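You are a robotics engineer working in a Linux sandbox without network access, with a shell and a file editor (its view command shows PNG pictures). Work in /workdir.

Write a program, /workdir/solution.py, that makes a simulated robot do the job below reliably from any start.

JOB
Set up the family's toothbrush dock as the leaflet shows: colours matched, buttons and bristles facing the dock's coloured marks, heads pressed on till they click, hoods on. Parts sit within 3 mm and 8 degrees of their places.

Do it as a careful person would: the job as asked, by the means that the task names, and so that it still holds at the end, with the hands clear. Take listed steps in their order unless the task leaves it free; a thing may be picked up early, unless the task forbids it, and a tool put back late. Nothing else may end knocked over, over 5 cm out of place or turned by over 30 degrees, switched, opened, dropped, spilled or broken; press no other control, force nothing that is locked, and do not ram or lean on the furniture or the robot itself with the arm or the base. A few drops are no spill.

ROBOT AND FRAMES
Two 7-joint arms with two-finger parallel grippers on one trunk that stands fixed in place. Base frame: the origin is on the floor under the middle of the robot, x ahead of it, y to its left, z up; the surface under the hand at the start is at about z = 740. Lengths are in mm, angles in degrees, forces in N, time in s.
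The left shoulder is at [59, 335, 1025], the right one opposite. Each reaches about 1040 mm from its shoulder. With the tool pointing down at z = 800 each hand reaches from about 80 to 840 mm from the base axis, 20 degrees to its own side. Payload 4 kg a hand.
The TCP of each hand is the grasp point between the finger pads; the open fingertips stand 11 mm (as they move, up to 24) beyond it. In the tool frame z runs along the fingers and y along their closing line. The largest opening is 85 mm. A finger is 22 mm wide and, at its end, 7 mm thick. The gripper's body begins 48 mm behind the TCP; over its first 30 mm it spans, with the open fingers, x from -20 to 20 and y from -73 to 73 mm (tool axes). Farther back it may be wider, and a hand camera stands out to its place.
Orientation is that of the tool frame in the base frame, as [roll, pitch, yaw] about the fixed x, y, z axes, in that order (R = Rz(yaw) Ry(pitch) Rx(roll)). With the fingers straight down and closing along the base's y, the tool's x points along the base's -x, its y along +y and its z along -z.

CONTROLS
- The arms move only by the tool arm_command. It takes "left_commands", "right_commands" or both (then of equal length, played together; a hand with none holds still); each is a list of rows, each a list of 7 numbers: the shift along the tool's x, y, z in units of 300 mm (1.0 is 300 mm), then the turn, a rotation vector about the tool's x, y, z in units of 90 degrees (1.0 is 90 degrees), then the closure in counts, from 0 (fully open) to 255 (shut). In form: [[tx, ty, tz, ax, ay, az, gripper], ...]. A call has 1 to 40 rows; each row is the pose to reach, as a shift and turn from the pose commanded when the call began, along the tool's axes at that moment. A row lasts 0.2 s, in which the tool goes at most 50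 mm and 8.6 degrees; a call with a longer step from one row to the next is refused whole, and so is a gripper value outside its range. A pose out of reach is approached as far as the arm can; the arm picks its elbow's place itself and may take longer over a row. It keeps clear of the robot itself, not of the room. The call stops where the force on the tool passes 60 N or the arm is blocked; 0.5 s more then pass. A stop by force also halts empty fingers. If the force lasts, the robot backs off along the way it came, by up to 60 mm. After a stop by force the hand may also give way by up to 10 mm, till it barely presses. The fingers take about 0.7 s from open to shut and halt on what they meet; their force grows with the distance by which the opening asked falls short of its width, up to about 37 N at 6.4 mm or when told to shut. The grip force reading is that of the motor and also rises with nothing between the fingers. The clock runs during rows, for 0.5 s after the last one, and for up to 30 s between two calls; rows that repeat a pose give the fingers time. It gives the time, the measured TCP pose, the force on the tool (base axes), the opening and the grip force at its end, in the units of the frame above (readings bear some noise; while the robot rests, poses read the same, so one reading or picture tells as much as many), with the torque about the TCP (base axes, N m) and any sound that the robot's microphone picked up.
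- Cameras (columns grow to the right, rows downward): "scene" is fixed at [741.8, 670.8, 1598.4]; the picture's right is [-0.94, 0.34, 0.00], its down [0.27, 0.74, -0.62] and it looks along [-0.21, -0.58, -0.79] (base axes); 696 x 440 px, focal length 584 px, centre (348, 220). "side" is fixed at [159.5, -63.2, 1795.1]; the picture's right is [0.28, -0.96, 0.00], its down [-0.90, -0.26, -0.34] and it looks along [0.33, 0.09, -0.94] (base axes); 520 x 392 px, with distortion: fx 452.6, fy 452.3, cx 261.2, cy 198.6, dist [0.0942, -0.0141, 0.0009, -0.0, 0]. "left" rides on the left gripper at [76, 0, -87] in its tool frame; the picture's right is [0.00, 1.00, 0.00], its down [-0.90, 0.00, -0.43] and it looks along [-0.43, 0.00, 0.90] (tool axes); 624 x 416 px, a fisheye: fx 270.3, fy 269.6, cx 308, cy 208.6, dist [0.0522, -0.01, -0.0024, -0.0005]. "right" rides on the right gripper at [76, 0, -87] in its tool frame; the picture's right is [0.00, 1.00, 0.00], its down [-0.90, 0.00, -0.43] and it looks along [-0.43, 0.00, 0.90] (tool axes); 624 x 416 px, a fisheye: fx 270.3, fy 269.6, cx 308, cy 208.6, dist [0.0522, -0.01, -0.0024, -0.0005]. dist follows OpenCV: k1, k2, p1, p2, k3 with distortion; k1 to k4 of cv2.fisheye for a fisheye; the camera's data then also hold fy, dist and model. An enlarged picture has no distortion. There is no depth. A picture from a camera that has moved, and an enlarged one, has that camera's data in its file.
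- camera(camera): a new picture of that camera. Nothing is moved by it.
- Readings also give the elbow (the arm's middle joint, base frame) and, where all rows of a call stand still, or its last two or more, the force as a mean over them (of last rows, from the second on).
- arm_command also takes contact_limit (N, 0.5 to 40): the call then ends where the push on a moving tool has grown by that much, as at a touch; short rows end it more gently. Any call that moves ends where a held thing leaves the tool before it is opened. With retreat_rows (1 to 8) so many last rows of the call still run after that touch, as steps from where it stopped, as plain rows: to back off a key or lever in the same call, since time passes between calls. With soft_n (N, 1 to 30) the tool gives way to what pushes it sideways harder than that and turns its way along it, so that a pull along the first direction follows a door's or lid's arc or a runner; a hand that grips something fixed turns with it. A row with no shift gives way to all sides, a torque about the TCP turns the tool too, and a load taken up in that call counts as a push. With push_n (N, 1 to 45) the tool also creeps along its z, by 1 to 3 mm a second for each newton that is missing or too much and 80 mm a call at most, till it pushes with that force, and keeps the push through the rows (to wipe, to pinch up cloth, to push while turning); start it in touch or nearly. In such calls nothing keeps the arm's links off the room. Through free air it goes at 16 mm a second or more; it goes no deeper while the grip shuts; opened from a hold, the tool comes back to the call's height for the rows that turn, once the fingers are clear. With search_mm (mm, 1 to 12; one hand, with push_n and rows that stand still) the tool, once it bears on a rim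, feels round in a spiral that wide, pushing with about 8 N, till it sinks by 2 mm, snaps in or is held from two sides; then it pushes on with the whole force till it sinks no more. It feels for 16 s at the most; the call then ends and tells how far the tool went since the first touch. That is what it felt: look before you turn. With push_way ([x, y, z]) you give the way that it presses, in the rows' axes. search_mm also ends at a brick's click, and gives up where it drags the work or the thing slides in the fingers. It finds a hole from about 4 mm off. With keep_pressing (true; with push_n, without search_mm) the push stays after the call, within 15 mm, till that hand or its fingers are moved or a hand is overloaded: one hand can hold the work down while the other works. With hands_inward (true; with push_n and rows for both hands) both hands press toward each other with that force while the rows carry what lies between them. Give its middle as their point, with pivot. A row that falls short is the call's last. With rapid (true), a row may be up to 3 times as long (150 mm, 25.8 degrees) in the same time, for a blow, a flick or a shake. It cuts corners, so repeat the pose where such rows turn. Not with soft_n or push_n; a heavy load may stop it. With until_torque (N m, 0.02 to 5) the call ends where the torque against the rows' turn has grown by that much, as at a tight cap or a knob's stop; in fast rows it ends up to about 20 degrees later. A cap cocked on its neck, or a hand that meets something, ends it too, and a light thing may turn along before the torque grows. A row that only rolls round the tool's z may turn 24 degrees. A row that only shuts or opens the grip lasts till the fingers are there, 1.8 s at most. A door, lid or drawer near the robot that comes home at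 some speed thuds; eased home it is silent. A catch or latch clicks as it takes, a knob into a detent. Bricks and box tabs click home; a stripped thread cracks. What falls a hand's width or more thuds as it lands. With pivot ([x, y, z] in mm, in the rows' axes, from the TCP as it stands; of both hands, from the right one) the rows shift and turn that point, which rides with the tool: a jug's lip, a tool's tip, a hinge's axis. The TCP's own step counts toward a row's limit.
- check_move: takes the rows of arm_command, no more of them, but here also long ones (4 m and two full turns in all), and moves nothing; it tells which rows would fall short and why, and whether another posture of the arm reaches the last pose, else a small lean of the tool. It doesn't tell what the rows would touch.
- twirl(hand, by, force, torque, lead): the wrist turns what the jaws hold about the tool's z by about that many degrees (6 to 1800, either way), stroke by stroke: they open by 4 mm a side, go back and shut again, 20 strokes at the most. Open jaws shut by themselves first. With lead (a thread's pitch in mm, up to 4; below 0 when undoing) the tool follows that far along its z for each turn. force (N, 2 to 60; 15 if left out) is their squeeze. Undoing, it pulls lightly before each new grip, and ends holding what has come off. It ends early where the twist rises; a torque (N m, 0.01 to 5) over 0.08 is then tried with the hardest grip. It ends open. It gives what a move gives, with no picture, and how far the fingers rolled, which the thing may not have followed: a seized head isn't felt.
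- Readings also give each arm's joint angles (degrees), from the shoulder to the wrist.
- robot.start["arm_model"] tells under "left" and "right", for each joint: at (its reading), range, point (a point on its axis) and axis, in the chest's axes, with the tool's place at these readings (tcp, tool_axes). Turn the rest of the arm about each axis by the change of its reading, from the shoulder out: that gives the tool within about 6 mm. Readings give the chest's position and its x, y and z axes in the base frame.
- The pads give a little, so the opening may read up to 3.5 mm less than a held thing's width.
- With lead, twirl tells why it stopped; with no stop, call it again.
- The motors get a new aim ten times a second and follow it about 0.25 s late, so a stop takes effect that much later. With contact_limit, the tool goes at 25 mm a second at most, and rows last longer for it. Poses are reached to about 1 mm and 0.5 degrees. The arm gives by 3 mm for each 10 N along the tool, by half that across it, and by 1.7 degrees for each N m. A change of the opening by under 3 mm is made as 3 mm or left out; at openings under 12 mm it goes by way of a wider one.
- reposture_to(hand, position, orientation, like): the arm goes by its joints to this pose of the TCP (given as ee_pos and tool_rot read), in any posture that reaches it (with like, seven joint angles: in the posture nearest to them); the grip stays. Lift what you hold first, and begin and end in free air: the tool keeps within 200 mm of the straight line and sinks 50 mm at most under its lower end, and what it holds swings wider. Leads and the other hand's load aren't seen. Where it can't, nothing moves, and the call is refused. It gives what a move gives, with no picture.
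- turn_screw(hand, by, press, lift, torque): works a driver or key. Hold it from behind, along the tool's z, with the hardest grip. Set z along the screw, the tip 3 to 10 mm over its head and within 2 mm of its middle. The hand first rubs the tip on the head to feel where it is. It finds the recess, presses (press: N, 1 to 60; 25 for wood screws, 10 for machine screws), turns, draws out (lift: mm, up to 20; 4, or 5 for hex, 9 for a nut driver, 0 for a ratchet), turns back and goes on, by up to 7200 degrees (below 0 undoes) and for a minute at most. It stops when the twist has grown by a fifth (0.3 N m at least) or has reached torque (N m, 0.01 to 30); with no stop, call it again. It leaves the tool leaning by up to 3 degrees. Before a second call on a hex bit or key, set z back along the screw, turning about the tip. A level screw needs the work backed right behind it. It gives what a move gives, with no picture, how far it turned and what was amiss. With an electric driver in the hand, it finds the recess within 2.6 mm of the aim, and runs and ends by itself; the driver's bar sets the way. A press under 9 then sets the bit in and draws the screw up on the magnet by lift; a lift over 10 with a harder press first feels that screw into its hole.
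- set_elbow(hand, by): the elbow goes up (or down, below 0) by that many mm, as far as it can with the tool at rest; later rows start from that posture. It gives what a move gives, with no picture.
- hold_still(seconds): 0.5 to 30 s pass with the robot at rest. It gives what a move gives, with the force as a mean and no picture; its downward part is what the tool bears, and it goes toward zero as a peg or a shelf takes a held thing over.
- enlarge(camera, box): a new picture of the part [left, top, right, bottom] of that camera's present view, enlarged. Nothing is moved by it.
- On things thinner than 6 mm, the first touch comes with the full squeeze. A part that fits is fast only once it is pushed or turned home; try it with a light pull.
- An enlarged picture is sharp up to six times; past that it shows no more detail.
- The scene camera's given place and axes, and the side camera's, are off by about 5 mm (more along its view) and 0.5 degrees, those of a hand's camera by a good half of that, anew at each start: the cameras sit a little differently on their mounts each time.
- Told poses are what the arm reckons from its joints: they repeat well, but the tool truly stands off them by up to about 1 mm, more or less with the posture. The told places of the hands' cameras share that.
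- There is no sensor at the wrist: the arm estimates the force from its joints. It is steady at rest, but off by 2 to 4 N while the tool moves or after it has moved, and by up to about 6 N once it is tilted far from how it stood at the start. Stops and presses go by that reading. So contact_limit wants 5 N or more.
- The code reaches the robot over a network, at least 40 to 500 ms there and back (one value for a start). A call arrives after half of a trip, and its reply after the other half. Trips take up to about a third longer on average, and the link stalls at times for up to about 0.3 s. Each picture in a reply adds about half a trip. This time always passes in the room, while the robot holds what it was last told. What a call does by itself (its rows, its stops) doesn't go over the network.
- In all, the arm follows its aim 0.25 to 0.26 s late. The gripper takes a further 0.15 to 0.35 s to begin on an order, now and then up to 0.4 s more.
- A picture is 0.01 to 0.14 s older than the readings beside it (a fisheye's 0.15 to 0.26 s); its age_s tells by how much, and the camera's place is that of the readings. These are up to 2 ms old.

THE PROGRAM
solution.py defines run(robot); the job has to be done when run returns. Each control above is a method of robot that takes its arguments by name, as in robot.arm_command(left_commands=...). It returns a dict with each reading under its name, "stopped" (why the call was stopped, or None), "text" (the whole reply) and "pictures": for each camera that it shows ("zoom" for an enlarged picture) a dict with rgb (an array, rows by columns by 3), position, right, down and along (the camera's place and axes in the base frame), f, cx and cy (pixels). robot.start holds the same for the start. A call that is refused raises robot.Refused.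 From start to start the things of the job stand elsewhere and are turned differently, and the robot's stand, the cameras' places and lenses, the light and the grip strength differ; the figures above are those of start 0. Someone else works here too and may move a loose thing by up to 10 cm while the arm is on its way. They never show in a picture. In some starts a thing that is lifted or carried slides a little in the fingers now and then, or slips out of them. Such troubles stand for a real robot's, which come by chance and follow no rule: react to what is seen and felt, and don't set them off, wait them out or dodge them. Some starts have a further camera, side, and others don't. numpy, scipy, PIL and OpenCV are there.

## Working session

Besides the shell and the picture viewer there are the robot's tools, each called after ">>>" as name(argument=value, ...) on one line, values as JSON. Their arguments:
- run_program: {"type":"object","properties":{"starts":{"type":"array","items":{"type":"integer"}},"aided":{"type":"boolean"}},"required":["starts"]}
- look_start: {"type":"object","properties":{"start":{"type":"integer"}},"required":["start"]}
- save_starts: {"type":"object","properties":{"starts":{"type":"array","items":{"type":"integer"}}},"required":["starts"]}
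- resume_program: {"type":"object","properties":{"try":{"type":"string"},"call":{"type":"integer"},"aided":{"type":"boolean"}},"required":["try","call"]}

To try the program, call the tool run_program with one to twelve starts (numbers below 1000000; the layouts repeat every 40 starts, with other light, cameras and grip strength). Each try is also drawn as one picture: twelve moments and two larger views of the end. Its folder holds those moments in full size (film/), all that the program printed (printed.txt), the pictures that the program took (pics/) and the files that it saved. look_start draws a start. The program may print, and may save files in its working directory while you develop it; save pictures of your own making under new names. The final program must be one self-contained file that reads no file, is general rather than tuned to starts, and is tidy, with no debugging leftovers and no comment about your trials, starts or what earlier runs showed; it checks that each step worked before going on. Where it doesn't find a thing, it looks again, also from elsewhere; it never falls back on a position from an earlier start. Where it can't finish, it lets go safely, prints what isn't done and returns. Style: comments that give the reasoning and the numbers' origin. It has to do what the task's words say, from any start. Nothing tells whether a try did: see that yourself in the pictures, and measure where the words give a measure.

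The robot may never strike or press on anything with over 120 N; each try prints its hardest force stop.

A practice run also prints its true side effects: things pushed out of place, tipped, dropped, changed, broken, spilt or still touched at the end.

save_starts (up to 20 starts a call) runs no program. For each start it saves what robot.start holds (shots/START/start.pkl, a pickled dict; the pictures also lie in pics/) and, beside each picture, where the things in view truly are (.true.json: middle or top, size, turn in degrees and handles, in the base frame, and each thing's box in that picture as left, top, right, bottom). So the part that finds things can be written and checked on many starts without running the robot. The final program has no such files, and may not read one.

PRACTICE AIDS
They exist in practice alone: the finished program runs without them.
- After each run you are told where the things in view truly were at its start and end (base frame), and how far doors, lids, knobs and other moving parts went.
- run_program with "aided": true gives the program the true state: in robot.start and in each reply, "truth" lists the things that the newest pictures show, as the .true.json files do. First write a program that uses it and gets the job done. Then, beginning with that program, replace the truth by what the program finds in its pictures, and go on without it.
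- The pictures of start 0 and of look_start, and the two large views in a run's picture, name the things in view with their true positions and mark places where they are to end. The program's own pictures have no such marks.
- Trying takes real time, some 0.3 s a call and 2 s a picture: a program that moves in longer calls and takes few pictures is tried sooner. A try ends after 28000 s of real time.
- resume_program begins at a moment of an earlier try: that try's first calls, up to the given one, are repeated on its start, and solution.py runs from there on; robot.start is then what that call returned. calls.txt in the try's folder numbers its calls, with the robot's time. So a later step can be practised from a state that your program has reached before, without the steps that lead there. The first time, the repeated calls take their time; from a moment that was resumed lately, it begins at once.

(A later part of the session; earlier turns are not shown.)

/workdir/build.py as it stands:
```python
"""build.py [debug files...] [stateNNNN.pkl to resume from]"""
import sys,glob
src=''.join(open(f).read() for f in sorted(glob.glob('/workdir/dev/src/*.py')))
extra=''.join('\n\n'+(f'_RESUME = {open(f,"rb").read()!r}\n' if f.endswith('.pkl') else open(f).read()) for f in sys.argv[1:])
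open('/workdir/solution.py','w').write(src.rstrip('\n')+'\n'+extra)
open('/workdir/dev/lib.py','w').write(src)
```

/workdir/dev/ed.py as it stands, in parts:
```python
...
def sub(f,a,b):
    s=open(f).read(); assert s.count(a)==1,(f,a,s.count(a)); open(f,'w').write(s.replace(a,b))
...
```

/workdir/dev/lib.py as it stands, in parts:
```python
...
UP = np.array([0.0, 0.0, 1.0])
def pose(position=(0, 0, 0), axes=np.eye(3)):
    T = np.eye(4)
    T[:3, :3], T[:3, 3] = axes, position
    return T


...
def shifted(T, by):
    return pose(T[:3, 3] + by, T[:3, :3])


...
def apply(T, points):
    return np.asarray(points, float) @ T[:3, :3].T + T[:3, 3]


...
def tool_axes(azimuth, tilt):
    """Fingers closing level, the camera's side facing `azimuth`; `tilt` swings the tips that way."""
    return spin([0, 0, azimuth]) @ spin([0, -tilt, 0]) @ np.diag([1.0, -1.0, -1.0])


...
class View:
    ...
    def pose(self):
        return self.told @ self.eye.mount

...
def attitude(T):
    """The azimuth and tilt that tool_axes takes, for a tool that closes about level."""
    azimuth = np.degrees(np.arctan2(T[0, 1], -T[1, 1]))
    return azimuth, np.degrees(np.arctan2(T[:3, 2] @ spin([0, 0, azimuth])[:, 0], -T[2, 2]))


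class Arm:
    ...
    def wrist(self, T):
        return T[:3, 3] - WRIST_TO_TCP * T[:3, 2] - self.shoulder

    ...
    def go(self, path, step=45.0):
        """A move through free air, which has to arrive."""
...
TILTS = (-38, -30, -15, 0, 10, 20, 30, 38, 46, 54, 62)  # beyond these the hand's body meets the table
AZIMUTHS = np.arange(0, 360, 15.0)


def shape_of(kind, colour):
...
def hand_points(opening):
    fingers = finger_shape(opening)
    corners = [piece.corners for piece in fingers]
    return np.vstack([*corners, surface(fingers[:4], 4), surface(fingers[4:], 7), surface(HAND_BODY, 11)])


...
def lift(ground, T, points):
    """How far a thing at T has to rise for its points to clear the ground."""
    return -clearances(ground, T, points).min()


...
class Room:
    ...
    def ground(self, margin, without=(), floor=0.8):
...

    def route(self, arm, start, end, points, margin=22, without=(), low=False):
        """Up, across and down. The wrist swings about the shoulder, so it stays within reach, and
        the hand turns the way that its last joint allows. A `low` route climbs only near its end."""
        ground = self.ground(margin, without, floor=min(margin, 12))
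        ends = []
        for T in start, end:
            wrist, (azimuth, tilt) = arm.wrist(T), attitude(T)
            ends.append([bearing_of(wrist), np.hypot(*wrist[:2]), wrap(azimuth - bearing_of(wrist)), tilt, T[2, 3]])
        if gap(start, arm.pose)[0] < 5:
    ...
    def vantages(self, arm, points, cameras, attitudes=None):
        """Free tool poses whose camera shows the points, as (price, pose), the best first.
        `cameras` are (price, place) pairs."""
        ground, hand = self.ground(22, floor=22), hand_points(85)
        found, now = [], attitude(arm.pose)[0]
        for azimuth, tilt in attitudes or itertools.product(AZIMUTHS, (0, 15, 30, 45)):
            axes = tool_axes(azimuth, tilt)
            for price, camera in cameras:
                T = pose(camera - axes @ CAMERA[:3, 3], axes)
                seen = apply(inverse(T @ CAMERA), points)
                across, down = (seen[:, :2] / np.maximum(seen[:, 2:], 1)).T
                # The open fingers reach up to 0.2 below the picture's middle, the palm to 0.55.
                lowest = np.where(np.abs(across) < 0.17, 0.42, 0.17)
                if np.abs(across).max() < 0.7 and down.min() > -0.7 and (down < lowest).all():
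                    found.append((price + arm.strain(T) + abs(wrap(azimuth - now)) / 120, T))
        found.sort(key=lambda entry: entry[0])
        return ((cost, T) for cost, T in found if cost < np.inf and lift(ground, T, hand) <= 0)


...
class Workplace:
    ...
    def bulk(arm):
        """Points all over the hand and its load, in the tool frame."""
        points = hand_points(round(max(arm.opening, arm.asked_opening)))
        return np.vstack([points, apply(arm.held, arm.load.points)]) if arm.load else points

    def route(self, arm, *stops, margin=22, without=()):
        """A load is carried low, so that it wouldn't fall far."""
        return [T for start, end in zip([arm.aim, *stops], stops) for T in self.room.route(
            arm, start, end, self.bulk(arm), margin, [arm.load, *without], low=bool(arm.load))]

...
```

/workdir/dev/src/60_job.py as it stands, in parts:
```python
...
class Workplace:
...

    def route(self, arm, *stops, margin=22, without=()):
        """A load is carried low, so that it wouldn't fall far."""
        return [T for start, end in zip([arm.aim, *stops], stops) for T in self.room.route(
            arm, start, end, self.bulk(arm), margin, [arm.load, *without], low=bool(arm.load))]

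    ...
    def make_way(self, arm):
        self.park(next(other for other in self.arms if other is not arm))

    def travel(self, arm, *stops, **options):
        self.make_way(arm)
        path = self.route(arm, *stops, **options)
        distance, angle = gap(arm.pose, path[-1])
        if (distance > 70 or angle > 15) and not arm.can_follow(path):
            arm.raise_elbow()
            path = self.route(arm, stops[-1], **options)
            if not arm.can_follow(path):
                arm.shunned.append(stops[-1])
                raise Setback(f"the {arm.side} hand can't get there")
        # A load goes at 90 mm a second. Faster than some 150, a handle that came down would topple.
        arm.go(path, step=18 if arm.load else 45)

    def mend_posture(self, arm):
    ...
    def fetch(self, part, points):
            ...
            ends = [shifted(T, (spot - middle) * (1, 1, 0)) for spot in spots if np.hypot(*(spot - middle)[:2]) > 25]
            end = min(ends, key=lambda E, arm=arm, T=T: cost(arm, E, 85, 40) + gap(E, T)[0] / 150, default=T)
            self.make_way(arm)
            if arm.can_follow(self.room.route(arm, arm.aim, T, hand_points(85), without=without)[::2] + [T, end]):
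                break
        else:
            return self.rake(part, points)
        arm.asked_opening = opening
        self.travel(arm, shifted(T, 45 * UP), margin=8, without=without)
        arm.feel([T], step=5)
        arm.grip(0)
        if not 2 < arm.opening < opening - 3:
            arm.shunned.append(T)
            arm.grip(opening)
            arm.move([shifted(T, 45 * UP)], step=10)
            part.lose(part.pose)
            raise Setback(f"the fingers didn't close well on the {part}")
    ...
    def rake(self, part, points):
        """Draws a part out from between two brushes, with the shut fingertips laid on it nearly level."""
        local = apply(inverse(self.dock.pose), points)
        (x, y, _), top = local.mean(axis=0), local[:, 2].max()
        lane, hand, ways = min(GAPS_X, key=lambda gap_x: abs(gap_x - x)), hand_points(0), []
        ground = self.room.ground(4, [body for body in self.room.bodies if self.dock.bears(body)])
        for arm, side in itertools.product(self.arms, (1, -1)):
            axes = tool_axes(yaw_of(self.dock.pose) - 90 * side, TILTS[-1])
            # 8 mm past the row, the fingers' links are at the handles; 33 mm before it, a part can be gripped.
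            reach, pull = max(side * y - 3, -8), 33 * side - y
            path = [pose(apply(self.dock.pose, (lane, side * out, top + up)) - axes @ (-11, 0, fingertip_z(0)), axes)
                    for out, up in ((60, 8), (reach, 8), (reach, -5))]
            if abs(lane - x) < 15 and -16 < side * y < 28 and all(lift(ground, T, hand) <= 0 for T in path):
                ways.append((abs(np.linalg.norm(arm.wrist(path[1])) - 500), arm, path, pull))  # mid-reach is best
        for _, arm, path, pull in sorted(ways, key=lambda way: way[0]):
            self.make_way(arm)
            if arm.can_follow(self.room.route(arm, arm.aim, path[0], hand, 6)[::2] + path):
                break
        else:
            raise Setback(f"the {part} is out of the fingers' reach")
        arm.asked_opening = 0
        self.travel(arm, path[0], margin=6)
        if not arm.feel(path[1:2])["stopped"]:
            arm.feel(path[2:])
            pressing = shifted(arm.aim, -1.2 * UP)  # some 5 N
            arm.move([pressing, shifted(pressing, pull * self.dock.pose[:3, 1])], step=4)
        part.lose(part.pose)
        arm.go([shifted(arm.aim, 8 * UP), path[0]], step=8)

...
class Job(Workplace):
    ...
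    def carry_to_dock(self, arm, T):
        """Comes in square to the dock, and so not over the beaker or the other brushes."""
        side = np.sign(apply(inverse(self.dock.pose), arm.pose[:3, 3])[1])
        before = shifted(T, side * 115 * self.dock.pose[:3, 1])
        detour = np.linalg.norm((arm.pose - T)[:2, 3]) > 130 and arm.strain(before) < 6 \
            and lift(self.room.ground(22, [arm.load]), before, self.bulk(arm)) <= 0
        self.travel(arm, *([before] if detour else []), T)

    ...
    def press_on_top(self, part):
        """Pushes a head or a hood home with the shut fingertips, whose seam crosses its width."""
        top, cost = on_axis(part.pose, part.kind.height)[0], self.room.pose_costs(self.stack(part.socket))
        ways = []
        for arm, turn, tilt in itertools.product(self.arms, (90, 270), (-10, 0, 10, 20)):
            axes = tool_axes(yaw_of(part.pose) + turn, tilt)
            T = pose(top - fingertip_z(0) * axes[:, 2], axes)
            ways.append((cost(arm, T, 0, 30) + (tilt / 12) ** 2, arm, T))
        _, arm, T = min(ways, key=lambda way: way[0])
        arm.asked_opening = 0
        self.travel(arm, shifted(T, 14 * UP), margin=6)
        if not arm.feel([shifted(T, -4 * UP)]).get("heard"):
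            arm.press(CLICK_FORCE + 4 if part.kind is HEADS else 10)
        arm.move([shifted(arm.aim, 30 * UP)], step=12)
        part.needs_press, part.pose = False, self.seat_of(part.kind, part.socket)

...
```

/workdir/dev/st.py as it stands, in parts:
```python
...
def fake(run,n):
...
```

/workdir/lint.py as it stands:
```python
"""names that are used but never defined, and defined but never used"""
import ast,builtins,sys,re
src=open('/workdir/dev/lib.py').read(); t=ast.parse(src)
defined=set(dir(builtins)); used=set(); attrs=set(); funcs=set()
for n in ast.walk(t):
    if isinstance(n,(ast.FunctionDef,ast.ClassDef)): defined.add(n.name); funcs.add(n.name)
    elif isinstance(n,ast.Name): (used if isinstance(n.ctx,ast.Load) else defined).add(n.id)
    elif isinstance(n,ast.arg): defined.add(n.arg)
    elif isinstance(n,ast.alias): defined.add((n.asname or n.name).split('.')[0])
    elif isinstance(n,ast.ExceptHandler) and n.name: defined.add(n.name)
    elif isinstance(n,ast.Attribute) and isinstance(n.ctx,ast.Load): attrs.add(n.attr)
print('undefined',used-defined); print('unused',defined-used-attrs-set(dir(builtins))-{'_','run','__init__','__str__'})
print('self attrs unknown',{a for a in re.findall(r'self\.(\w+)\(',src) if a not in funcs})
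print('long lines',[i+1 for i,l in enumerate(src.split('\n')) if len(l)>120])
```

```bash
cd /workdir && grep -n "" runs/042_start30/log.txt | sed -n 1,400p | cut -c1-220 | grep -n -i -E "rake|23[0-9]|24[0-9]" | head -60
```

```text
104:104:      #132 l take (550.9 -246.6 817.4 az-85 t30) e[-1.4 -0.1 -1.4] w36.8 F[ 0.5 -2.8  0.1] J[ 23  68 -49  58  34  43  27]
107:107:      #134 l reach_for (552.4 -246.9 799.6 az-85 t30) e[-0.2 -0.4  0.4] w36.8 F[-0.2 -1.8  1.7] J[ 23  70 -48  58  35  42  27]
108:108:      #135 l reach_for (552.5 -246.3 773.2 az-85 t30) e[-0.1  0.2 -0.8] w36.8 F[ 1.4 -2.   2.5] J[ 23  72 -48  59  35  39  27]
110:110:      #137 l grip (552.7 -246.4 774.0 az-85 t30) e w20.4 F[ 1.6 -2.1  2.9] J[ 23  72 -48  59  35  39  27]
111:111:      #138 l take (552.5 -246.6 788.5 az-85 t30) e[-0.1 -0.2  0.6] w20.4 F[ 0.9 -2.9 -1.3] J[ 23  71 -48  59  35  40  27]
193:193:      #231 r look_from (510.9 -58.9 880.5 az-15 t30) e[ 0.2 -0.7 -0.2] w85.2 F[ 0.1 -1.3 -0.2] J[ 67  34  31 107  18  28 -73]
194:194:      #234 r look_from (598.3 44.5 940.2 az-15 t15) e[ 0.2 -0.  -0.1] w85.2 F[ 0.6 -0.1 -0.5] J[ 47  46  15  59   2  66 -53]
195:195:      #237 r look_from (623.6 -179.0 956.9 az15 t-0) e[-0.3 -0.1 -0.1] w85.2 F[ 0.3 -0.1  0.2] J[16 41  3 62 -2 77  1]
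205:205:FILL hood -135.0 call 238 real 424
206:206:  DRAG hood lost=False n186 [638.  -64.6 788.3] [22.2 19.6 28. ] call 238
207:207:      #239 r park (399.9 -479.7 1029.2 az0 t-0) e[-0.1  0.3 -0.8] w85.2 F[0.3 0.1 1.1] J[-15  10  11  99  -2  72  27]
209:209:      #242 l rake (562.8 -73.8 831.4 az8 t62) e[-1.8 -0.5 -0.1] w0.0 F[ 0.4 -3.3 -0.2] J[  71   57   14   96   87   46 -148]
210:210:      #243 l rake (624.7 -65.6 831.6 az7 t62) e[ 0.2 -0.4  0.1] w0.0 F[-0.4 -3.9 -1.6] J[  65   59   15   91   89   42 -145]
211:211:      #244 l rake (625.1 -66.2 822.7 az8 t62) e[ 0.6 -1.   4.2] w0.0 F[ 0.9 -4.9  3.5] J[  65   60   16   90   91   42 -147]
212:212:      #245 l rake (625.1 -66.3 822.8 az8 t62) e[ 0.  -0.1  0.1] w0.0 F[ 1.9 -4.6 -1.2] J[  65   60   16   90   91   42 -147]
214:214:      #246 l rake (594.1 -70.0 822.7 az8 t63) e[-0.8  0.3  1.2] w0.0 F[ 1.8 -3.9  3.4] J[  68   59   15   93   90   44 -149]
215:215:      #247 l rake (564.9 -73.6 831.3 az8 t62) e[ 0.3 -0.3 -0.2] w0.0 F[ 2.3 -5.  -1.9] J[  70   57   14   96   88   46 -148]
216:216:FIND hood (638.0 -64.6 774.3 y-82.0 l0.1) call 247 real 469
217:217:      #249 l look_from (506.1 -64.4 926.0 az-0 t30) e[ 0.4  0.2 -0.7] w85.2 F[ 1.4 -3.5 -0.3] J[ 45  34 -13  91  46  46 -85]
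230:230:    fit46 identify (596.7 -70.3 784.2 y6.0 l90.0)>(596.7 -70.5 783.7 y7.5 l87.2) s=0.41 e=4
231:231:    fit47 identify (624.5 -67.3 784.2 y-174.0 l90.0)>(624.5 -66.8 785.0 y-172.2 l92.7) s=0.45 e=14
232:232:    fit48 identify (607.1 -69.2 802.0 y-82.0 l180.0)>(606.9 -69.1 802.7 y-81.8 l180.0) s=0.50 e=47
233:233:    fit49 identify (607.1 -69.2 802.0 y98.0 l180.0)>(606.9 -69.1 802.7 y98.2 l180.0) s=0.50 e=47
234:234:  FOUND hood lost=False (607.3 -69.1 774.3 y-81.7 l0.0)
235:235:FILL hood -135.0 call 267 real 516
236:236:      #268 r park (401.1 -481.0 1029.0 az0 t0) e[ 1.1 -1.  -1. ] w85.2 F[ 0.2 -1.7  0.1] J[-4 10 25 99 -5 71 30]
237:237:  TAKE hood (607.3 -69.1 774.3 y-81.7 l0.0) left face [90.   0.  17.5] tilt 38 open 33.5 cost 7.0 goal (657.1 -151.7 947.0 y-82.4 l0.0)
238:238:      #271 l take (596.8 -70.7 863.1 az8 t38) e[-1.6 -0.4 -0.4] w33.1 F[ 0.2 -2.1  0.5] J[  47   48   -6   82   58   44 -100]
239:239:    fit50 measure (607.3 -68.4 774.3 y-81.7 l0.0)>(607.1 -68.7 774.3 y-81.9 l0.0) s=0.96 e=41
240:240:    fit51 measure (607.3 -68.4 774.3 y8.3 l0.0)>(608.3 -67.0 774.3 y7.8 l0.0) s=0.42 e=2
241:241:      #273 l reach_for (597.7 -69.6 855.1 az8 t38) e[-0.5  0.4  0.2] w33.1 F[ 1.4 -1.9 -0.2] J[  48   48   -6   82   58   43 -101]
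242:242:      #274 l reach_for (598.3 -70.2 807.5 az8 t38) e[ 0.1 -0.2  0. ] w33.1 F[ 0.5 -3.8  1.5] J[  49   53   -2   84   62   39 -107]
243:243:    fit52 measure (607.1 -68.7 774.3 y-81.9 l0.0)>(607.2 -68.7 774.5 y-81.8 l0.0) s=0.92 e=76
244:244:      #276 l grip (598.6 -70.4 808.0 az8 t38) e w17.6 F[ 0.6 -3.7  1.6] J[  49   53   -2   84   62   39 -107]
245:245:      #277 l take (598.5 -69.9 838.2 az8 t38) e[0.1 0.3 0.5] w17.6 F[ 2.8 -5.6 -0.7] J[  48   50   -4   83   59   42 -103]
246:246:  PUT call 277
247:247:      #279 l carry_to_dock (600.4 -139.0 1016.7 az8 t38) e[-0.6  0.1 -0.4] w17.6 F[ 1.6 -2.5  0.5] J[ 50  46 -12  56  47  67 -79]
248:248:        truth bristle hood [ 609 -138  997] y-82 t0
249:249:      #281 l view_seat (606.1 -178.7 1016.8 az8 t38) e[-0.2  0.  -0.3] w17.6 F[ 0.3 -3.7 -0.5] J[ 52  52 -11  43  45  73 -75]
```

```bash
cd /workdir && sed -n 185,216p runs/042_start30/log.txt | cut -c1-420; cat dev/st.py dev/off.py
```

```text
!! SETBACK the hood is nowhere to be seen call 218
FIND hood (580.9 -71.1 940.0 y97.6 l0.0) call 218 real 383
      #220 l look_from (449.5 -72.2 928.1 az0 t30) e[ 0.9 -1.1  1.4] w85.2 F[ 1.1 -3.5  0.6] J[ 43  34 -26  96  55  52 -98]
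      #223 l look_from (560.3 24.3 953.0 az0 t0) e[ 0.4  0.1 -0. ] w85.2 F[ 1.9 -1.6 -0.7] J[ 14  47 -39  61  28  80 -48]
      #225 l park (400.4 480.4 1028.9 az0 t0) e[ 0.4  0.4 -1.1] w85.2 F[-0.9 -3.1  2.9] J[-62  16 -48  97  12  72  11]
      elbow left J[-62  16 -48  97  12  72  11]
      #228 r look_from (558.8 -166.0 953.2 az-0 t0) e[-1.   0.4  0.2] w85.2 F[-2.  -1.7  1.4] J[ 17  34  -1  78   1  69 -19]
  suspects [(0.86, [642.0, -64.0, 774.0])] lost: ['hood']
      #231 r look_from (510.9 -58.9 880.5 az-15 t30) e[ 0.2 -0.7 -0.2] w85.2 F[ 0.1 -1.3 -0.2] J[ 67  34  31 107  18  28 -73]
      #234 r look_from (598.3 44.5 940.2 az-15 t15) e[ 0.2 -0.  -0.1] w85.2 F[ 0.6 -0.1 -0.5] J[ 47  46  15  59   2  66 -53]
      #237 r look_from (623.6 -179.0 956.9 az15 t-0) e[-0.3 -0.1 -0.1] w85.2 F[ 0.3 -0.1  0.2] J[16 41  3 62 -2 77  1]
    fit34 identify (638.0 -64.5 774.0 y98.0 l0.0)>(638.0 -64.6 774.3 y98.0 l0.1) s=0.89 e=72
    fit35 identify (638.0 -64.5 774.0 y-82.0 l0.0)>(638.0 -64.6 774.3 y-82.0 l0.1) s=0.89 e=72
    fit36 identify (641.7 -45.8 782.8 y-82.0 l90.0)>(641.2 -45.9 783.7 y-84.5 l85.1) s=0.34 e=-11
    fit37 identify (645.6 -73.5 782.8 y98.0 l90.0)>(643.7 -73.7 786.3 y95.2 l94.9) s=0.35 e=-9
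    fit38 identify (652.8 -63.4 784.2 y-172.0 l90.0)>(653.4 -62.8 782.9 y-173.0 l88.8) s=0.46 e=10
    fit39 identify (627.1 -66.9 784.2 y8.0 l90.0)>(625.7 -65.9 788.2 y7.2 l91.2) s=0.38 e=-5
    fit40 identify (638.0 -64.5 802.0 y-82.0 l180.0)>(638.0 -64.6 802.3 y-82.2 l180.0) s=0.58 e=43
    fit41 identify (638.0 -64.5 802.0 y98.0 l180.0)>(638.0 -64.6 802.3 y97.8 l180.0) s=0.58 e=43
  FOUND hood lost=False (638.0 -64.6 774.3 y-82.0 l0.1)
FILL hood -135.0 call 238 real 424
  DRAG hood lost=False n186 [638.  -64.6 788.3] [22.2 19.6 28. ] call 238
      #239 r park (399.9 -479.7 1029.2 az0 t-0) e[-0.1  0.3 -0.8] w85.2 F[0.3 0.1 1.1] J[-15  10  11  99  -2  72  27]
        truth teal handle [ 653 -152  833] y97 t0; teal ring [ 653 -152  893] y-40 t0; bristle hood [640 -33 961] y-76 t1; yellow handle [636 -33 833] y102 t0; red ring [629  26 893] y-51 t0; bristle hood [630  23 961] y-159 t0
      #242 l rake (562.8 -73.8 831.4 az8 t62) e[-1.8 -0.5 -0.1] w0.0 F[ 0.4 -3.3 -0.2] J[  71   57   14   96   87   46 -148]
      #243 l rake (624.7 -65.6 831.6 az7 t62) e[ 0.2 -0.4  0.1] w0.0 F[-0.4 -3.9 -1.6] J[  65   59   15   91   89   42 -145]
      #244 l rake (625.1 -66.2 822.7 az8 t62) e[ 0.6 -1.   4.2] w0.0 F[ 0.9 -4.9  3.5] J[  65   60   16   90   91   42 -147]
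      #245 l rake (625.1 -66.3 822.8 az8 t62) e[ 0.  -0.1  0.1] w0.0 F[ 1.9 -4.6 -1.2] J[  65   60   16   90   91   42 -147]
        truth bristle hood [607 -69 788] y-82 t0
      #246 l rake (594.1 -70.0 822.7 az8 t63) e[-0.8  0.3  1.2] w0.0 F[ 1.8 -3.9  3.4] J[  68   59   15   93   90   44 -149]
      #247 l rake (564.9 -73.6 831.3 az8 t62) e[ 0.3 -0.3 -0.2] w0.0 F[ 2.3 -5.  -1.9] J[  70   57   14   96   88   46 -148]
FIND hood (638.0 -64.6 774.3 y-82.0 l0.1) call 247 real 469
"""offline job from a run's state"""
from dbg import *
import types
def fake(run,n):
    run=glob.glob(f'/workdir/runs/{run}*')[0]
    f=max(s for s in glob.glob(run+'/state*.pkl') if int(s[-8:-4])<=n); d=pickle.load(open(f,'rb'))
    st=pickle.load(open(glob.glob('/workdir/shots/*/start.pkl')[0],'rb'))
    s=Job(types.SimpleNamespace(start=st,Refused=KeyError))
    for a, v in zip(s.arms, d['arms']): a.eye.mount, a.eye.table_tint, a.shift, a.commanded, a.asked_opening = v
    s.room.set_table(np.unpackbits(d['table'])[:GRID[..., 0].size].reshape(GRID.shape[:2]) > 0); s.colours = d['colours']
    s.dock, s.rack, s.leaflet = [Body(nm, sh, v[0]) for nm, sh, v in zip(('dock','rack','leaflet'),(DOCK, RACK, LEAFLET), d['fixed'])]
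    s.parts = []
    for k, c, T, more in d['parts']:
        s.parts.append(Part(STEPS[k], c, T)); vars(s.parts[-1]).update(more)
    s.room.bodies = [s.dock, s.leaflet, s.rack, *s.parts]; s.run=run
    return s
def wide(s,name):
    p=loadpic(f'{s.run}/pics/{name}.png'); arm=s.arms['left' in name]
    return View(p,arm.eye,[(finger_shape(85)+HAND_BODY[:1],told_pose(p)@inverse(CAMERA))])
def chart_im(c,box=(330,900,-550,550),k=3):
    i0,i1,j0,j1=[int(v) for v in ((box[0]-200)/3,(box[1]-200)/3,(box[2]+750)/3,(box[3]+750)/3)]
    c=np.asarray(c,np.float32)[i0:i1,j0:j1][::-1,::-1]
    if c.ndim==2: c=np.dstack([c]*3)
    return cv2.resize(np.uint8(np.clip(c,0,1)*255),None,fx=k,fy=k,interpolation=cv2.INTER_NEAREST)
"""offline job from a clean run's survey pictures"""
from st import *
def stock(run):
    run=glob.glob(f'/workdir/runs/{run}*')[0]
    st=pickle.load(open(glob.glob('/workdir/shots/*/start.pkl')[0],'rb'))
    s=Job(types.SimpleNamespace(start=st,Refused=KeyError)); s.run=run
    names=sorted((f.split('/')[-1][:-4] for f in glob.glob(run+'/pics/*_left.png')+glob.glob(run+'/pics/*_right.png')),key=lambda n:int(n.split('_')[0]))
    s.names=[n for n in names if not n.startswith('000')]
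    views=[wide(s,n) for n in s.names[:8]]
    for arm in s.arms:
        mine=[v for v in views if v.eye is arm.eye]
        middle = np.array(grid_of(range(380, 700, 10), range(-400, 400, 10), [TABLE_Z]))
        arm.eye.table_tint = np.median(np.vstack([tint_of(sample(view.smooth(1), at)[sample(view.open_pixels(), at) > 0.99]) for view, at in ((view, view.pixels(middle)) for view in mine)]), axis=0)
    survey=Survey(views)
    found = survey.slab("white", 34, 165, 40), survey.slab("wood", 16, 100, 23), survey.leaflet()
    s.dock, s.rack, s.leaflet = map(Body, ("dock", "rack", "leaflet"), (DOCK, RACK, LEAFLET), found)
    s.room.set_table(survey.table()); s.list_parts(survey); s.first=survey
    s.colours=dict(zip(SOCKETS_X,COLOURS))
    return s
def zoomv(s,name,arm):
    p=loadpic(f'{s.run}/pics/{name}.png')
    return View(p,arm.eye,[(finger_shape(85)+HAND_BODY[:1],told_pose(p)@inverse(CAMERA))])
def calib(s):
    zs=sorted((f.split('/')[-1][:-4] for f in glob.glob(s.run+'/pics/*_zoom.png')),key=lambda n:int(n.split('_')[0]))[:8]
    return zs
```

```bash
cd /workdir && sed -n 1,208p runs/042_start30/log.txt | grep -n "truth" | cut -c1-900; grep -n "park" runs/042_start30/log.txt | head -20 | cut -c1-200
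```

```text
1:        truth dock [635 -19 757] y98 t0; rinsing beaker [619  98 802] y105 t0; teal handle [ 652 -152  833] y100 t0; teal ring [ 653 -152  893] y-37 t0; bristle hood [ 643 -272  754] y13 t0; pink handle [645 -92 833] y98 t0; pink ring [645 -92 893] y79 t180; bristle hood [ 399 -339  754] y141 t0; yellow handle [637 -34 833] y97 t0; yellow ring [637 -33 893] y53 t0; bristle hood [475 -86 754] y178 t0; red handle [629  26 833] y97 t0; red ring [629  26 893] y-43 t0; bristle hood [ 553 -255  754] y-85 t0; head [ 655 -152  935] y97 t0; head [648 -92 936] y98 t0
14:        truth bristle hood [475 -86 768] y177 t0
16:        truth bristle hood [608 -67 818] y-82 t0
22:        truth bristle hood [610 -68 788] y-82 t0
28:        truth bristle hood [638 -64 788] y-82 t0
78:        truth bristle hood [ 643 -272  768] y13 t0
80:        truth bristle hood [609 -16 999] y-83 t0
82:        truth bristle hood [613 -56 999] y-83 t1
91:        truth bristle hood [642 -33 961] y-82 t1
113:        truth bristle hood [ 553 -255  768] y-85 t0
115:        truth bristle hood [649  60 997] y-82 t0
117:        truth bristle hood [610  54 997] y-82 t0
125:        truth bristle hood [633  27 961] y-83 t0
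150:        truth bristle hood [ 399 -339  768] y141 t0
152:        truth bristle hood [631 -74 999] y-82 t0
154:        truth bristle hood [ 636 -113  998] y-83 t0
163:        truth bristle hood [649 -92 962] y-82 t0
208:        truth teal handle [ 653 -152  833] y97 t0; teal ring [ 653 -152  893] y-40 t0; bristle hood [640 -33 961] y-76 t1; yellow handle [636 -33 833] y102 t0; red ring [629  26 893] y-51 t0; bristle hood [630  23 961] y-159 t0
2:      #1 r park (398.3 -479.4 1029.8 az-0 t0) e[-1.7  0.6 -0.2] w85.2 F[0.9 0.1 0.3] J[  0  10  28 100  -5  71  29]
36:      #35 l park (400.0 480.0 1030.0 az0 t0) e[-0. -0.  0.] w85.2 F[ 0.3 -2.6  0. ] J[-62  16 -49  97  12  73  11]
43:      #52 r park (400.4 -481.0 1030.9 az0 t-0) e[ 0.4 -1.   0.9] w85.2 F[-0.7  0.2  0.4] J[-13  10  13  99  -2  72  27]
52:      #71 l park (400.4 479.9 1028.8 az-0 t-0) e[ 0.4 -0.1 -1.2] w85.2 F[ 2.6 -1.4  1.7] J[-64  16 -51  97  13  73  10]
59:      #88 r park (400.0 -480.2 1029.9 az0 t-0) e[-0.  -0.2 -0.1] w85.2 F[-0.9 -1.1 -0.4] J[-23  10   1  98   0  72  25]
66:      #101 l park (399.8 478.9 1029.2 az0 t0) e[-0.2 -1.1 -0.8] w85.2 F[0.2 0.3 1.1] J[-65  16 -52  98  13  72  10]
101:      #128 r park (402.4 -480.7 1030.0 az0 t0) e[ 2.4 -0.7 -0. ] w85.2 F[0.4 0.  0.8] J[-2 10 27 99 -5 72 30]
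135:      #154 l park (400.3 480.1 1029.9 az-0 t0) e[ 0.3  0.1 -0.1] w85.2 F[ 0.6 -2.2  0.2] J[-61  15 -46  97  11  72  13]
180:      #206 r park (400.5 -480.1 1029.5 az-0 t0) e[ 0.5 -0.1 -0.5] w85.2 F[-0.2 -1.5 -1.1] J[-18  10   7  99  -1  72  26]
189:      #225 l park (400.4 480.4 1028.9 az0 t0) e[ 0.4  0.4 -1.1] w85.2 F[-0.9 -3.1  2.9] J[-62  16 -48  97  12  72  11]
207:      #239 r park (399.9 -479.7 1029.2 az0 t-0) e[-0.1  0.3 -0.8] w85.2 F[0.3 0.1 1.1] J[-15  10  11  99  -2  72  27]
219:      #254 l park (400.9 480.1 1030.4 az0 t-0) e[0.9 0.1 0.4] w85.2 F[ 1.3 -2.4  1.5] J[-47  12 -29  97   6  72  17]
236:      #268 r park (401.1 -481.0 1029.0 az0 t0) e[ 1.1 -1.  -1. ] w85.2 F[ 0.2 -1.7  0.1] J[-4 10 25 99 -5 71 30]
278:      #299 l park (401.5 480.2 1029.4 az-0 t-0) e[ 1.5  0.2 -0.6] w85.2 F[-1.  -1.8  0.3] J[-42  12 -22  98   4  72  19]
336:      #339 r park (399.5 -479.5 1030.8 az-0 t0) e[-0.5  0.5  0.8] w85.2 F[0.9 0.8 1.4] J[-8 10 19 99 -3 72 27]
353:      #352 l park (399.4 479.2 1030.9 az0 t0) e[-0.6 -0.8  0.9] w85.2 F[-0.1 -2.9  1.2] J[-48  12 -29  98   6  72  17]
362:      #360 r park (401.2 -480.8 1027.5 az-0 t0) e[ 1.2 -0.8 -2.5] w85.2 F[-0.3 -1.4  1.2] J[-4 10 24 99 -5 71 29]
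395:      #385 l park (400.5 480.0 1030.3 az-0 t-0) e[0.5 0.  0.3] w85.2 F[ 2.9 -1.5  2.4] J[-21  10   3  98   0  72  25]
403:      #392 r park (399.8 -479.9 1030.8 az-0 t0) e[-0.2  0.1  0.8] w85.2 F[-0.2  0.1  0. ] J[ 1 10 30 99 -5 72 30]
433:      #424 l park (399.3 479.3 1030.9 az-0 t0) e[-0.7 -0.7  0.9] w85.2 F[ 2.  -3.3 -0.9] J[-28  10  -5  99   1  71  23]
```

```bash
cd /workdir && python3 build.py >/dev/null && cat > dev/t_rake.py <<'E'
from st import *
s=fake('042_start30',238)
arm=s.arms[1]; arm.reading=arm.commanded=shifted(arm.park,-arm.shift); arm.opening=85; arm.asked_opening=0
import sys
for J6 in (11,):
    arm.joints=np.array([-62,16,-48,97,12,72,J6])
    T=pose((564.6,-73.3,831.5),tool_axes(8,62))
    for margin in (6,22):
        path=s.route(arm,T,margin=margin)
        print('margin',margin)
        for P in path:
            az,t=attitude(P)
            pts=apply(P,s.bulk(arm))
            best=min(((np.min(np.linalg.norm(pts[:,None]-apply(b.pose,b.points)[None],axis=-1)),str(b)) for b in s.parts if b.socket is not None))
            print(P[:3,3].round(),round(az),round(t),'wrist',(arm.wrist(P)+arm.shoulder).round(),round(best[0],1),best[1])
E
cd dev && python3 t_rake.py
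```

```text
margin 6
[ 400.  480. 1030.] 0 0 wrist [ 400.  480. 1340.] 404.7 beaker
[ 400.  480. 1030.] 0 0 wrist [ 400.  480. 1340.] 404.7 beaker
[ 438.  453. 1024.] 0 4 wrist [ 418.  453. 1333.] 364.2 beaker
[ 473.  424. 1013.] 1 7 wrist [ 435.  423. 1320.] 322.2 beaker
[ 506.  394. 1002.] 1 11 wrist [ 449.  392. 1306.] 281.3 beaker
[536. 362. 990.] 2 14 wrist [ 460.  359. 1290.] 242.0 beaker
[562. 329. 979.] 2 18 wrist [ 468.  325. 1274.] 204.2 beaker
[586. 295. 968.] 3 21 wrist [ 473.  289. 1256.] 166.4 beaker
[605. 260. 956.] 3 25 wrist [ 476.  253. 1237.] 131.4 beaker
[621. 225. 945.] 4 28 wrist [ 475.  215. 1217.] 101.2 beaker
[633. 190. 934.] 4 32 wrist [ 470.  178. 1196.] 78.9 beaker
[641. 154. 932.] 5 35 wrist [ 462.  140. 1184.] 44.5 hood
[645. 120. 972.] 5 39 wrist [ 451.  103. 1213.] 23.5 hood
[644.  86. 995.] 5 43 wrist [ 436.   66. 1223.] 8.8 hood
[639.  53. 995.] 6 46 wrist [ 418.   30. 1210.] 10.4 hood
[630.  22. 998.] 6 50 wrist [ 396.   -5. 1198.] 6.6 hood
[616.  -8. 997.] 7 53 wrist [ 371.  -38. 1183.] 9.9 hood
[599. -36. 979.] 7 57 wrist [ 342.  -69. 1149.] 17.4 hood
[577. -61. 939.] 8 60 wrist [ 311.  -98. 1093.] 43.0 hood
[565. -73. 919.] 8 62 wrist [ 294. -111. 1065.] 56.8 head
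[565. -73. 919.] 8 62 wrist [ 294. -111. 1065.] 56.8 head
[565. -73. 832.] 8 62 wrist [ 294. -111.  977.] 49.1 pink handle
margin 22
[ 400.  480. 1030.] 0 0 wrist [ 400.  480. 1340.] 404.7 beaker
[ 400.  480. 1030.] 0 0 wrist [ 400.  480. 1340.] 404.7 beaker
[ 438.  453. 1024.] 0 4 wrist [ 418.  453. 1333.] 364.2 beaker
[ 473.  424. 1013.] 1 7 wrist [ 435.  423. 1320.] 322.2 beaker
[ 506.  394. 1002.] 1 11 wrist [ 449.  392. 1306.] 281.3 beaker
[536. 362. 990.] 2 14 wrist [ 460.  359. 1290.] 242.0 beaker
[562. 329. 979.] 2 18 wrist [ 468.  325. 1274.] 204.2 beaker
[586. 295. 968.] 3 21 wrist [ 473.  289. 1256.] 166.4 beaker
[605. 260. 956.] 3 25 wrist [ 476.  253. 1237.] 131.4 beaker
[621. 225. 945.] 4 28 wrist [ 475.  215. 1217.] 101.2 beaker
[633. 190. 934.] 4 32 wrist [ 470.  178. 1196.] 78.9 beaker
[641. 154. 964.] 5 35 wrist [ 462.  140. 1216.] 52.0 hood
[ 645.  120. 1004.] 5 39 wrist [ 451.  103. 1244.] 37.2 hood
[ 644.   86. 1013.] 5 43 wrist [ 436.   66. 1241.] 23.6 hood
[ 639.   53. 1013.] 6 46 wrist [ 418.   30. 1228.] 24.0 hood
[ 630.   22. 1014.] 6 50 wrist [ 396.   -5. 1214.] 22.2 hood
[ 616.   -8. 1013.] 7 53 wrist [ 371.  -38. 1199.] 23.9 hood
[ 599.  -36. 1008.] 7 57 wrist [ 342.  -69. 1178.] 32.9 hood
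[577. -61. 972.] 8 60 wrist [ 311.  -98. 1126.] 42.6 hood
[565. -73. 952.] 8 62 wrist [ 294. -111. 1098.] 56.7 hood
[565. -73. 952.] 8 62 wrist [ 294. -111. 1098.] 56.7 hood
[565. -73. 832.] 8 62 wrist [ 294. -111.  977.] 49.1 pink handle
```

```bash
cd /workdir && cat dev/ed.py && cat > dev/e1.py <<'E'
from ed import *
sub(J, '''    def travel(self, arm, *stops, **options):
        self.make_way(arm)
        path = self.route(arm, *stops, **options)
''', '''    def travel(self, arm, *stops, margin=MARGIN, without=()):
        self.make_way(arm)
        path = self.route(arm, *stops, margin=margin, without=without)
''')
sub(J, '''            path = self.route(arm, stops[-1], **options)
''', '''            path = self.route(arm, stops[-1], margin=margin, without=without)
''')
sub(J, '''        # A load goes at 90 mm a second. Faster than some 150, a handle that came down would topple.
        arm.go(path, step=18 if arm.load else 45)
''', '''        # A load goes at 90 mm a second: faster than some 150, a handle that came down would topple.
        # So does a hand with little room, since the arm cuts corners the more, the faster it goes.
        arm.go(path, step=18 if arm.load or margin < MARGIN else 45)
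''')
sub(J, "def route(self, arm, *stops, margin=22, without=()):", "def route(self, arm, *stops, margin=MARGIN, without=()):")
sub(J, "self.travel(arm, shifted(T, 45 * UP), margin=8, without=without)", "self.travel(arm, shifted(T, 45 * UP), without=without)")
sub(J, "self.room.route(arm, arm.aim, path[0], hand, 6)", "self.room.route(arm, arm.aim, path[0], hand)")
sub(J, "self.travel(arm, path[0], margin=6)", "self.travel(arm, path[0])")
sub(J, "self.travel(arm, shifted(T, 14 * UP), margin=6)", "self.travel(arm, shifted(T, 14 * UP))")
sub(J, "lift(self.room.ground(22, [arm.load]), before", "lift(self.room.ground(MARGIN, [arm.load]), before")
sub(P, "def route(self, arm, start, end, points, margin=22, without=(), low=False):", "def route(self, arm, start, end, points, margin=MARGIN, without=(), low=False):")
sub(P, "self.ground(22, floor=22), hand_points(85)", "self.ground(MARGIN, floor=MARGIN), hand_points(85)")
sub(P, '''AZIMUTHS = np.arange(0, 360, 15.0)
''', '''AZIMUTHS = np.arange(0, 360, 15.0)
MARGIN = 22  # the room that a hand keeps on its way: half a row's length, as a cut corner may take that
''')
E
cd dev && python3 e1.py && cd .. && grep -n "margin=" dev/src/60_job.py && python3 build.py && python3 lint.py
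```

```text
S='/workdir/dev/src/10_shapes.py';V='/workdir/dev/src/20_vision.py';U='/workdir/dev/src/30_survey.py';A='/workdir/dev/src/40_arm.py';P='/workdir/dev/src/50_plan.py';J='/workdir/dev/src/60_job.py';D='/workdir/dev/debug.py';H='/workdir/dev/src/00_head.py'
def sub(f,a,b):
    s=open(f).read(); assert s.count(a)==1,(f,a,s.count(a)); open(f,'w').write(s.replace(a,b))
def span(f,a,b,new):
    """replace from the start of a up to (not including) b"""
    s=open(f).read(); assert s.count(a)==1,(f,a,s.count(a)); i=s.index(a); j=s.index(b,i+len(a)) if b else len(s); open(f,'w').write(s[:i]+new+s[j:])
30:    def route(self, arm, *stops, margin=MARGIN, without=()):
43:    def travel(self, arm, *stops, margin=MARGIN, without=()):
45:        path = self.route(arm, *stops, margin=margin, without=without)
49:            path = self.route(arm, stops[-1], margin=margin, without=without)
385:        self.travel(arm, shifted(end, 20 * UP), margin=9, without=without)
500:            self.travel(arm, self.over(plan), margin=4)
581:                self.travel(arm, T, margin=9)
632:            self.travel(arm, shifted(above, 8 * UP), margin=4)
undefined set()
unused set()
self attrs unknown set()
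long lines []
```

```bash
cd /workdir && python3 build.py dev/debug.py dev/state30b.pkl dev/hook32.py
```

```text
(no output)
```

>>> resume_program(try="033_start30", call=546, aided=true)

```text
start 30: the program ran to its end; ended at 1797 s after 383 calls; force stops 0; side effects: none; picture: runs/043_start30/film.png
truly, at the start (base frame, mm): toothbrush dock middle [635.0, -19.0, 757.0], turned 98.0 degrees; rinsing beaker middle [675.0, -475.0, 780.0], turned 127.0 degrees; teal toothbrush handle middle [776.0, 268.0, 825.0], turned -99.0 degrees; teal collar ring middle [445.0, -133.0, 744.0], turned 120.0 degrees; bristle hood middle [643.0, -272.0, 754.0], turned 13.0 degrees; pink toothbrush handle middle [658.0, 279.0, 825.0], turned -106.0 degrees; pink collar ring middle [419.0, 40.0, 744.0], turned 43.0 degrees; bristle hood middle [399.0, -339.0, 754.0], turned 141.0 degrees; yellow toothbrush handle middle [627.0, 195.0, 825.0], turned -15.0 degrees; yellow collar ring middle [496.0, 312.0, 744.0], turned 178.0 degrees; bristle hood middle [476.0, -85.0, 754.0], turned 178.0 degrees; red toothbrush handle middle [513.0, 155.0, 825.0], turned -77.0 degrees; red collar ring middle [529.0, -217.0, 744.0], turned -141.0 degrees; bristle hood middle [553.0, -255.0, 754.0], turned -85.0 degrees; toothbrush head middle [476.0, -350.0, 793.0], turned -53.0 degrees; toothbrush head middle [506.0, -390.0, 793.0], turned -53.0 degrees
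truly, at the end (base frame, mm): toothbrush dock middle [635.0, -19.0, 757.0], turned 98.0 degrees; rinsing beaker middle [619.0, 98.0, 802.0], turned 105.0 degrees; teal toothbrush handle middle [652.0, -152.0, 833.0], turned 100.0 degrees; teal collar ring middle [653.0, -152.0, 893.0], turned -37.0 degrees; bristle hood middle [642.0, -33.0, 961.0], turned -82.0 degrees; pink toothbrush handle middle [645.0, -92.0, 833.0], turned 98.0 degrees; pink collar ring middle [645.0, -92.0, 893.0], turned 79.0 degrees; bristle hood middle [649.0, -92.0, 962.0], turned -82.0 degrees; yellow toothbrush handle middle [637.0, -34.0, 833.0], turned 97.0 degrees; yellow collar ring middle [637.0, -33.0, 893.0], turned 53.0 degrees; bristle hood middle [657.0, -152.0, 961.0], turned -82.0 degrees; red toothbrush handle middle [629.0, 26.0, 833.0], turned 97.0 degrees; red collar ring middle [629.0, 26.0, 893.0], turned -43.0 degrees; bristle hood middle [633.0, 27.0, 961.0], turned -83.0 degrees; toothbrush head middle [655.0, -152.0, 935.0], turned 97.0 degrees; toothbrush head middle [648.0, -92.0, 936.0], turned 98.0 degrees
Setback: the hood is nowhere to be seen.
Setback: the hood is nowhere to be seen.
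Setback: the hood slipped out of the fingers.
Setback: the hood is nowhere to be seen.
The dock is set up.
```

```bash
cd /workdir && python3 build.py && python3 lint.py && cp solution.py bak/solution_044.py && rm -rf bak/src_044 && cp -r dev/src bak/src_044 && md5sum solution.py && grep -c "" solution.py && grep -n -E "pickle|open\(|_HOOK|debug" solution.py
```

```text
undefined set()
unused set()
self attrs unknown set()
long lines []
77250be12c327f6e8dfc259fd030ead7  solution.py
2311
```

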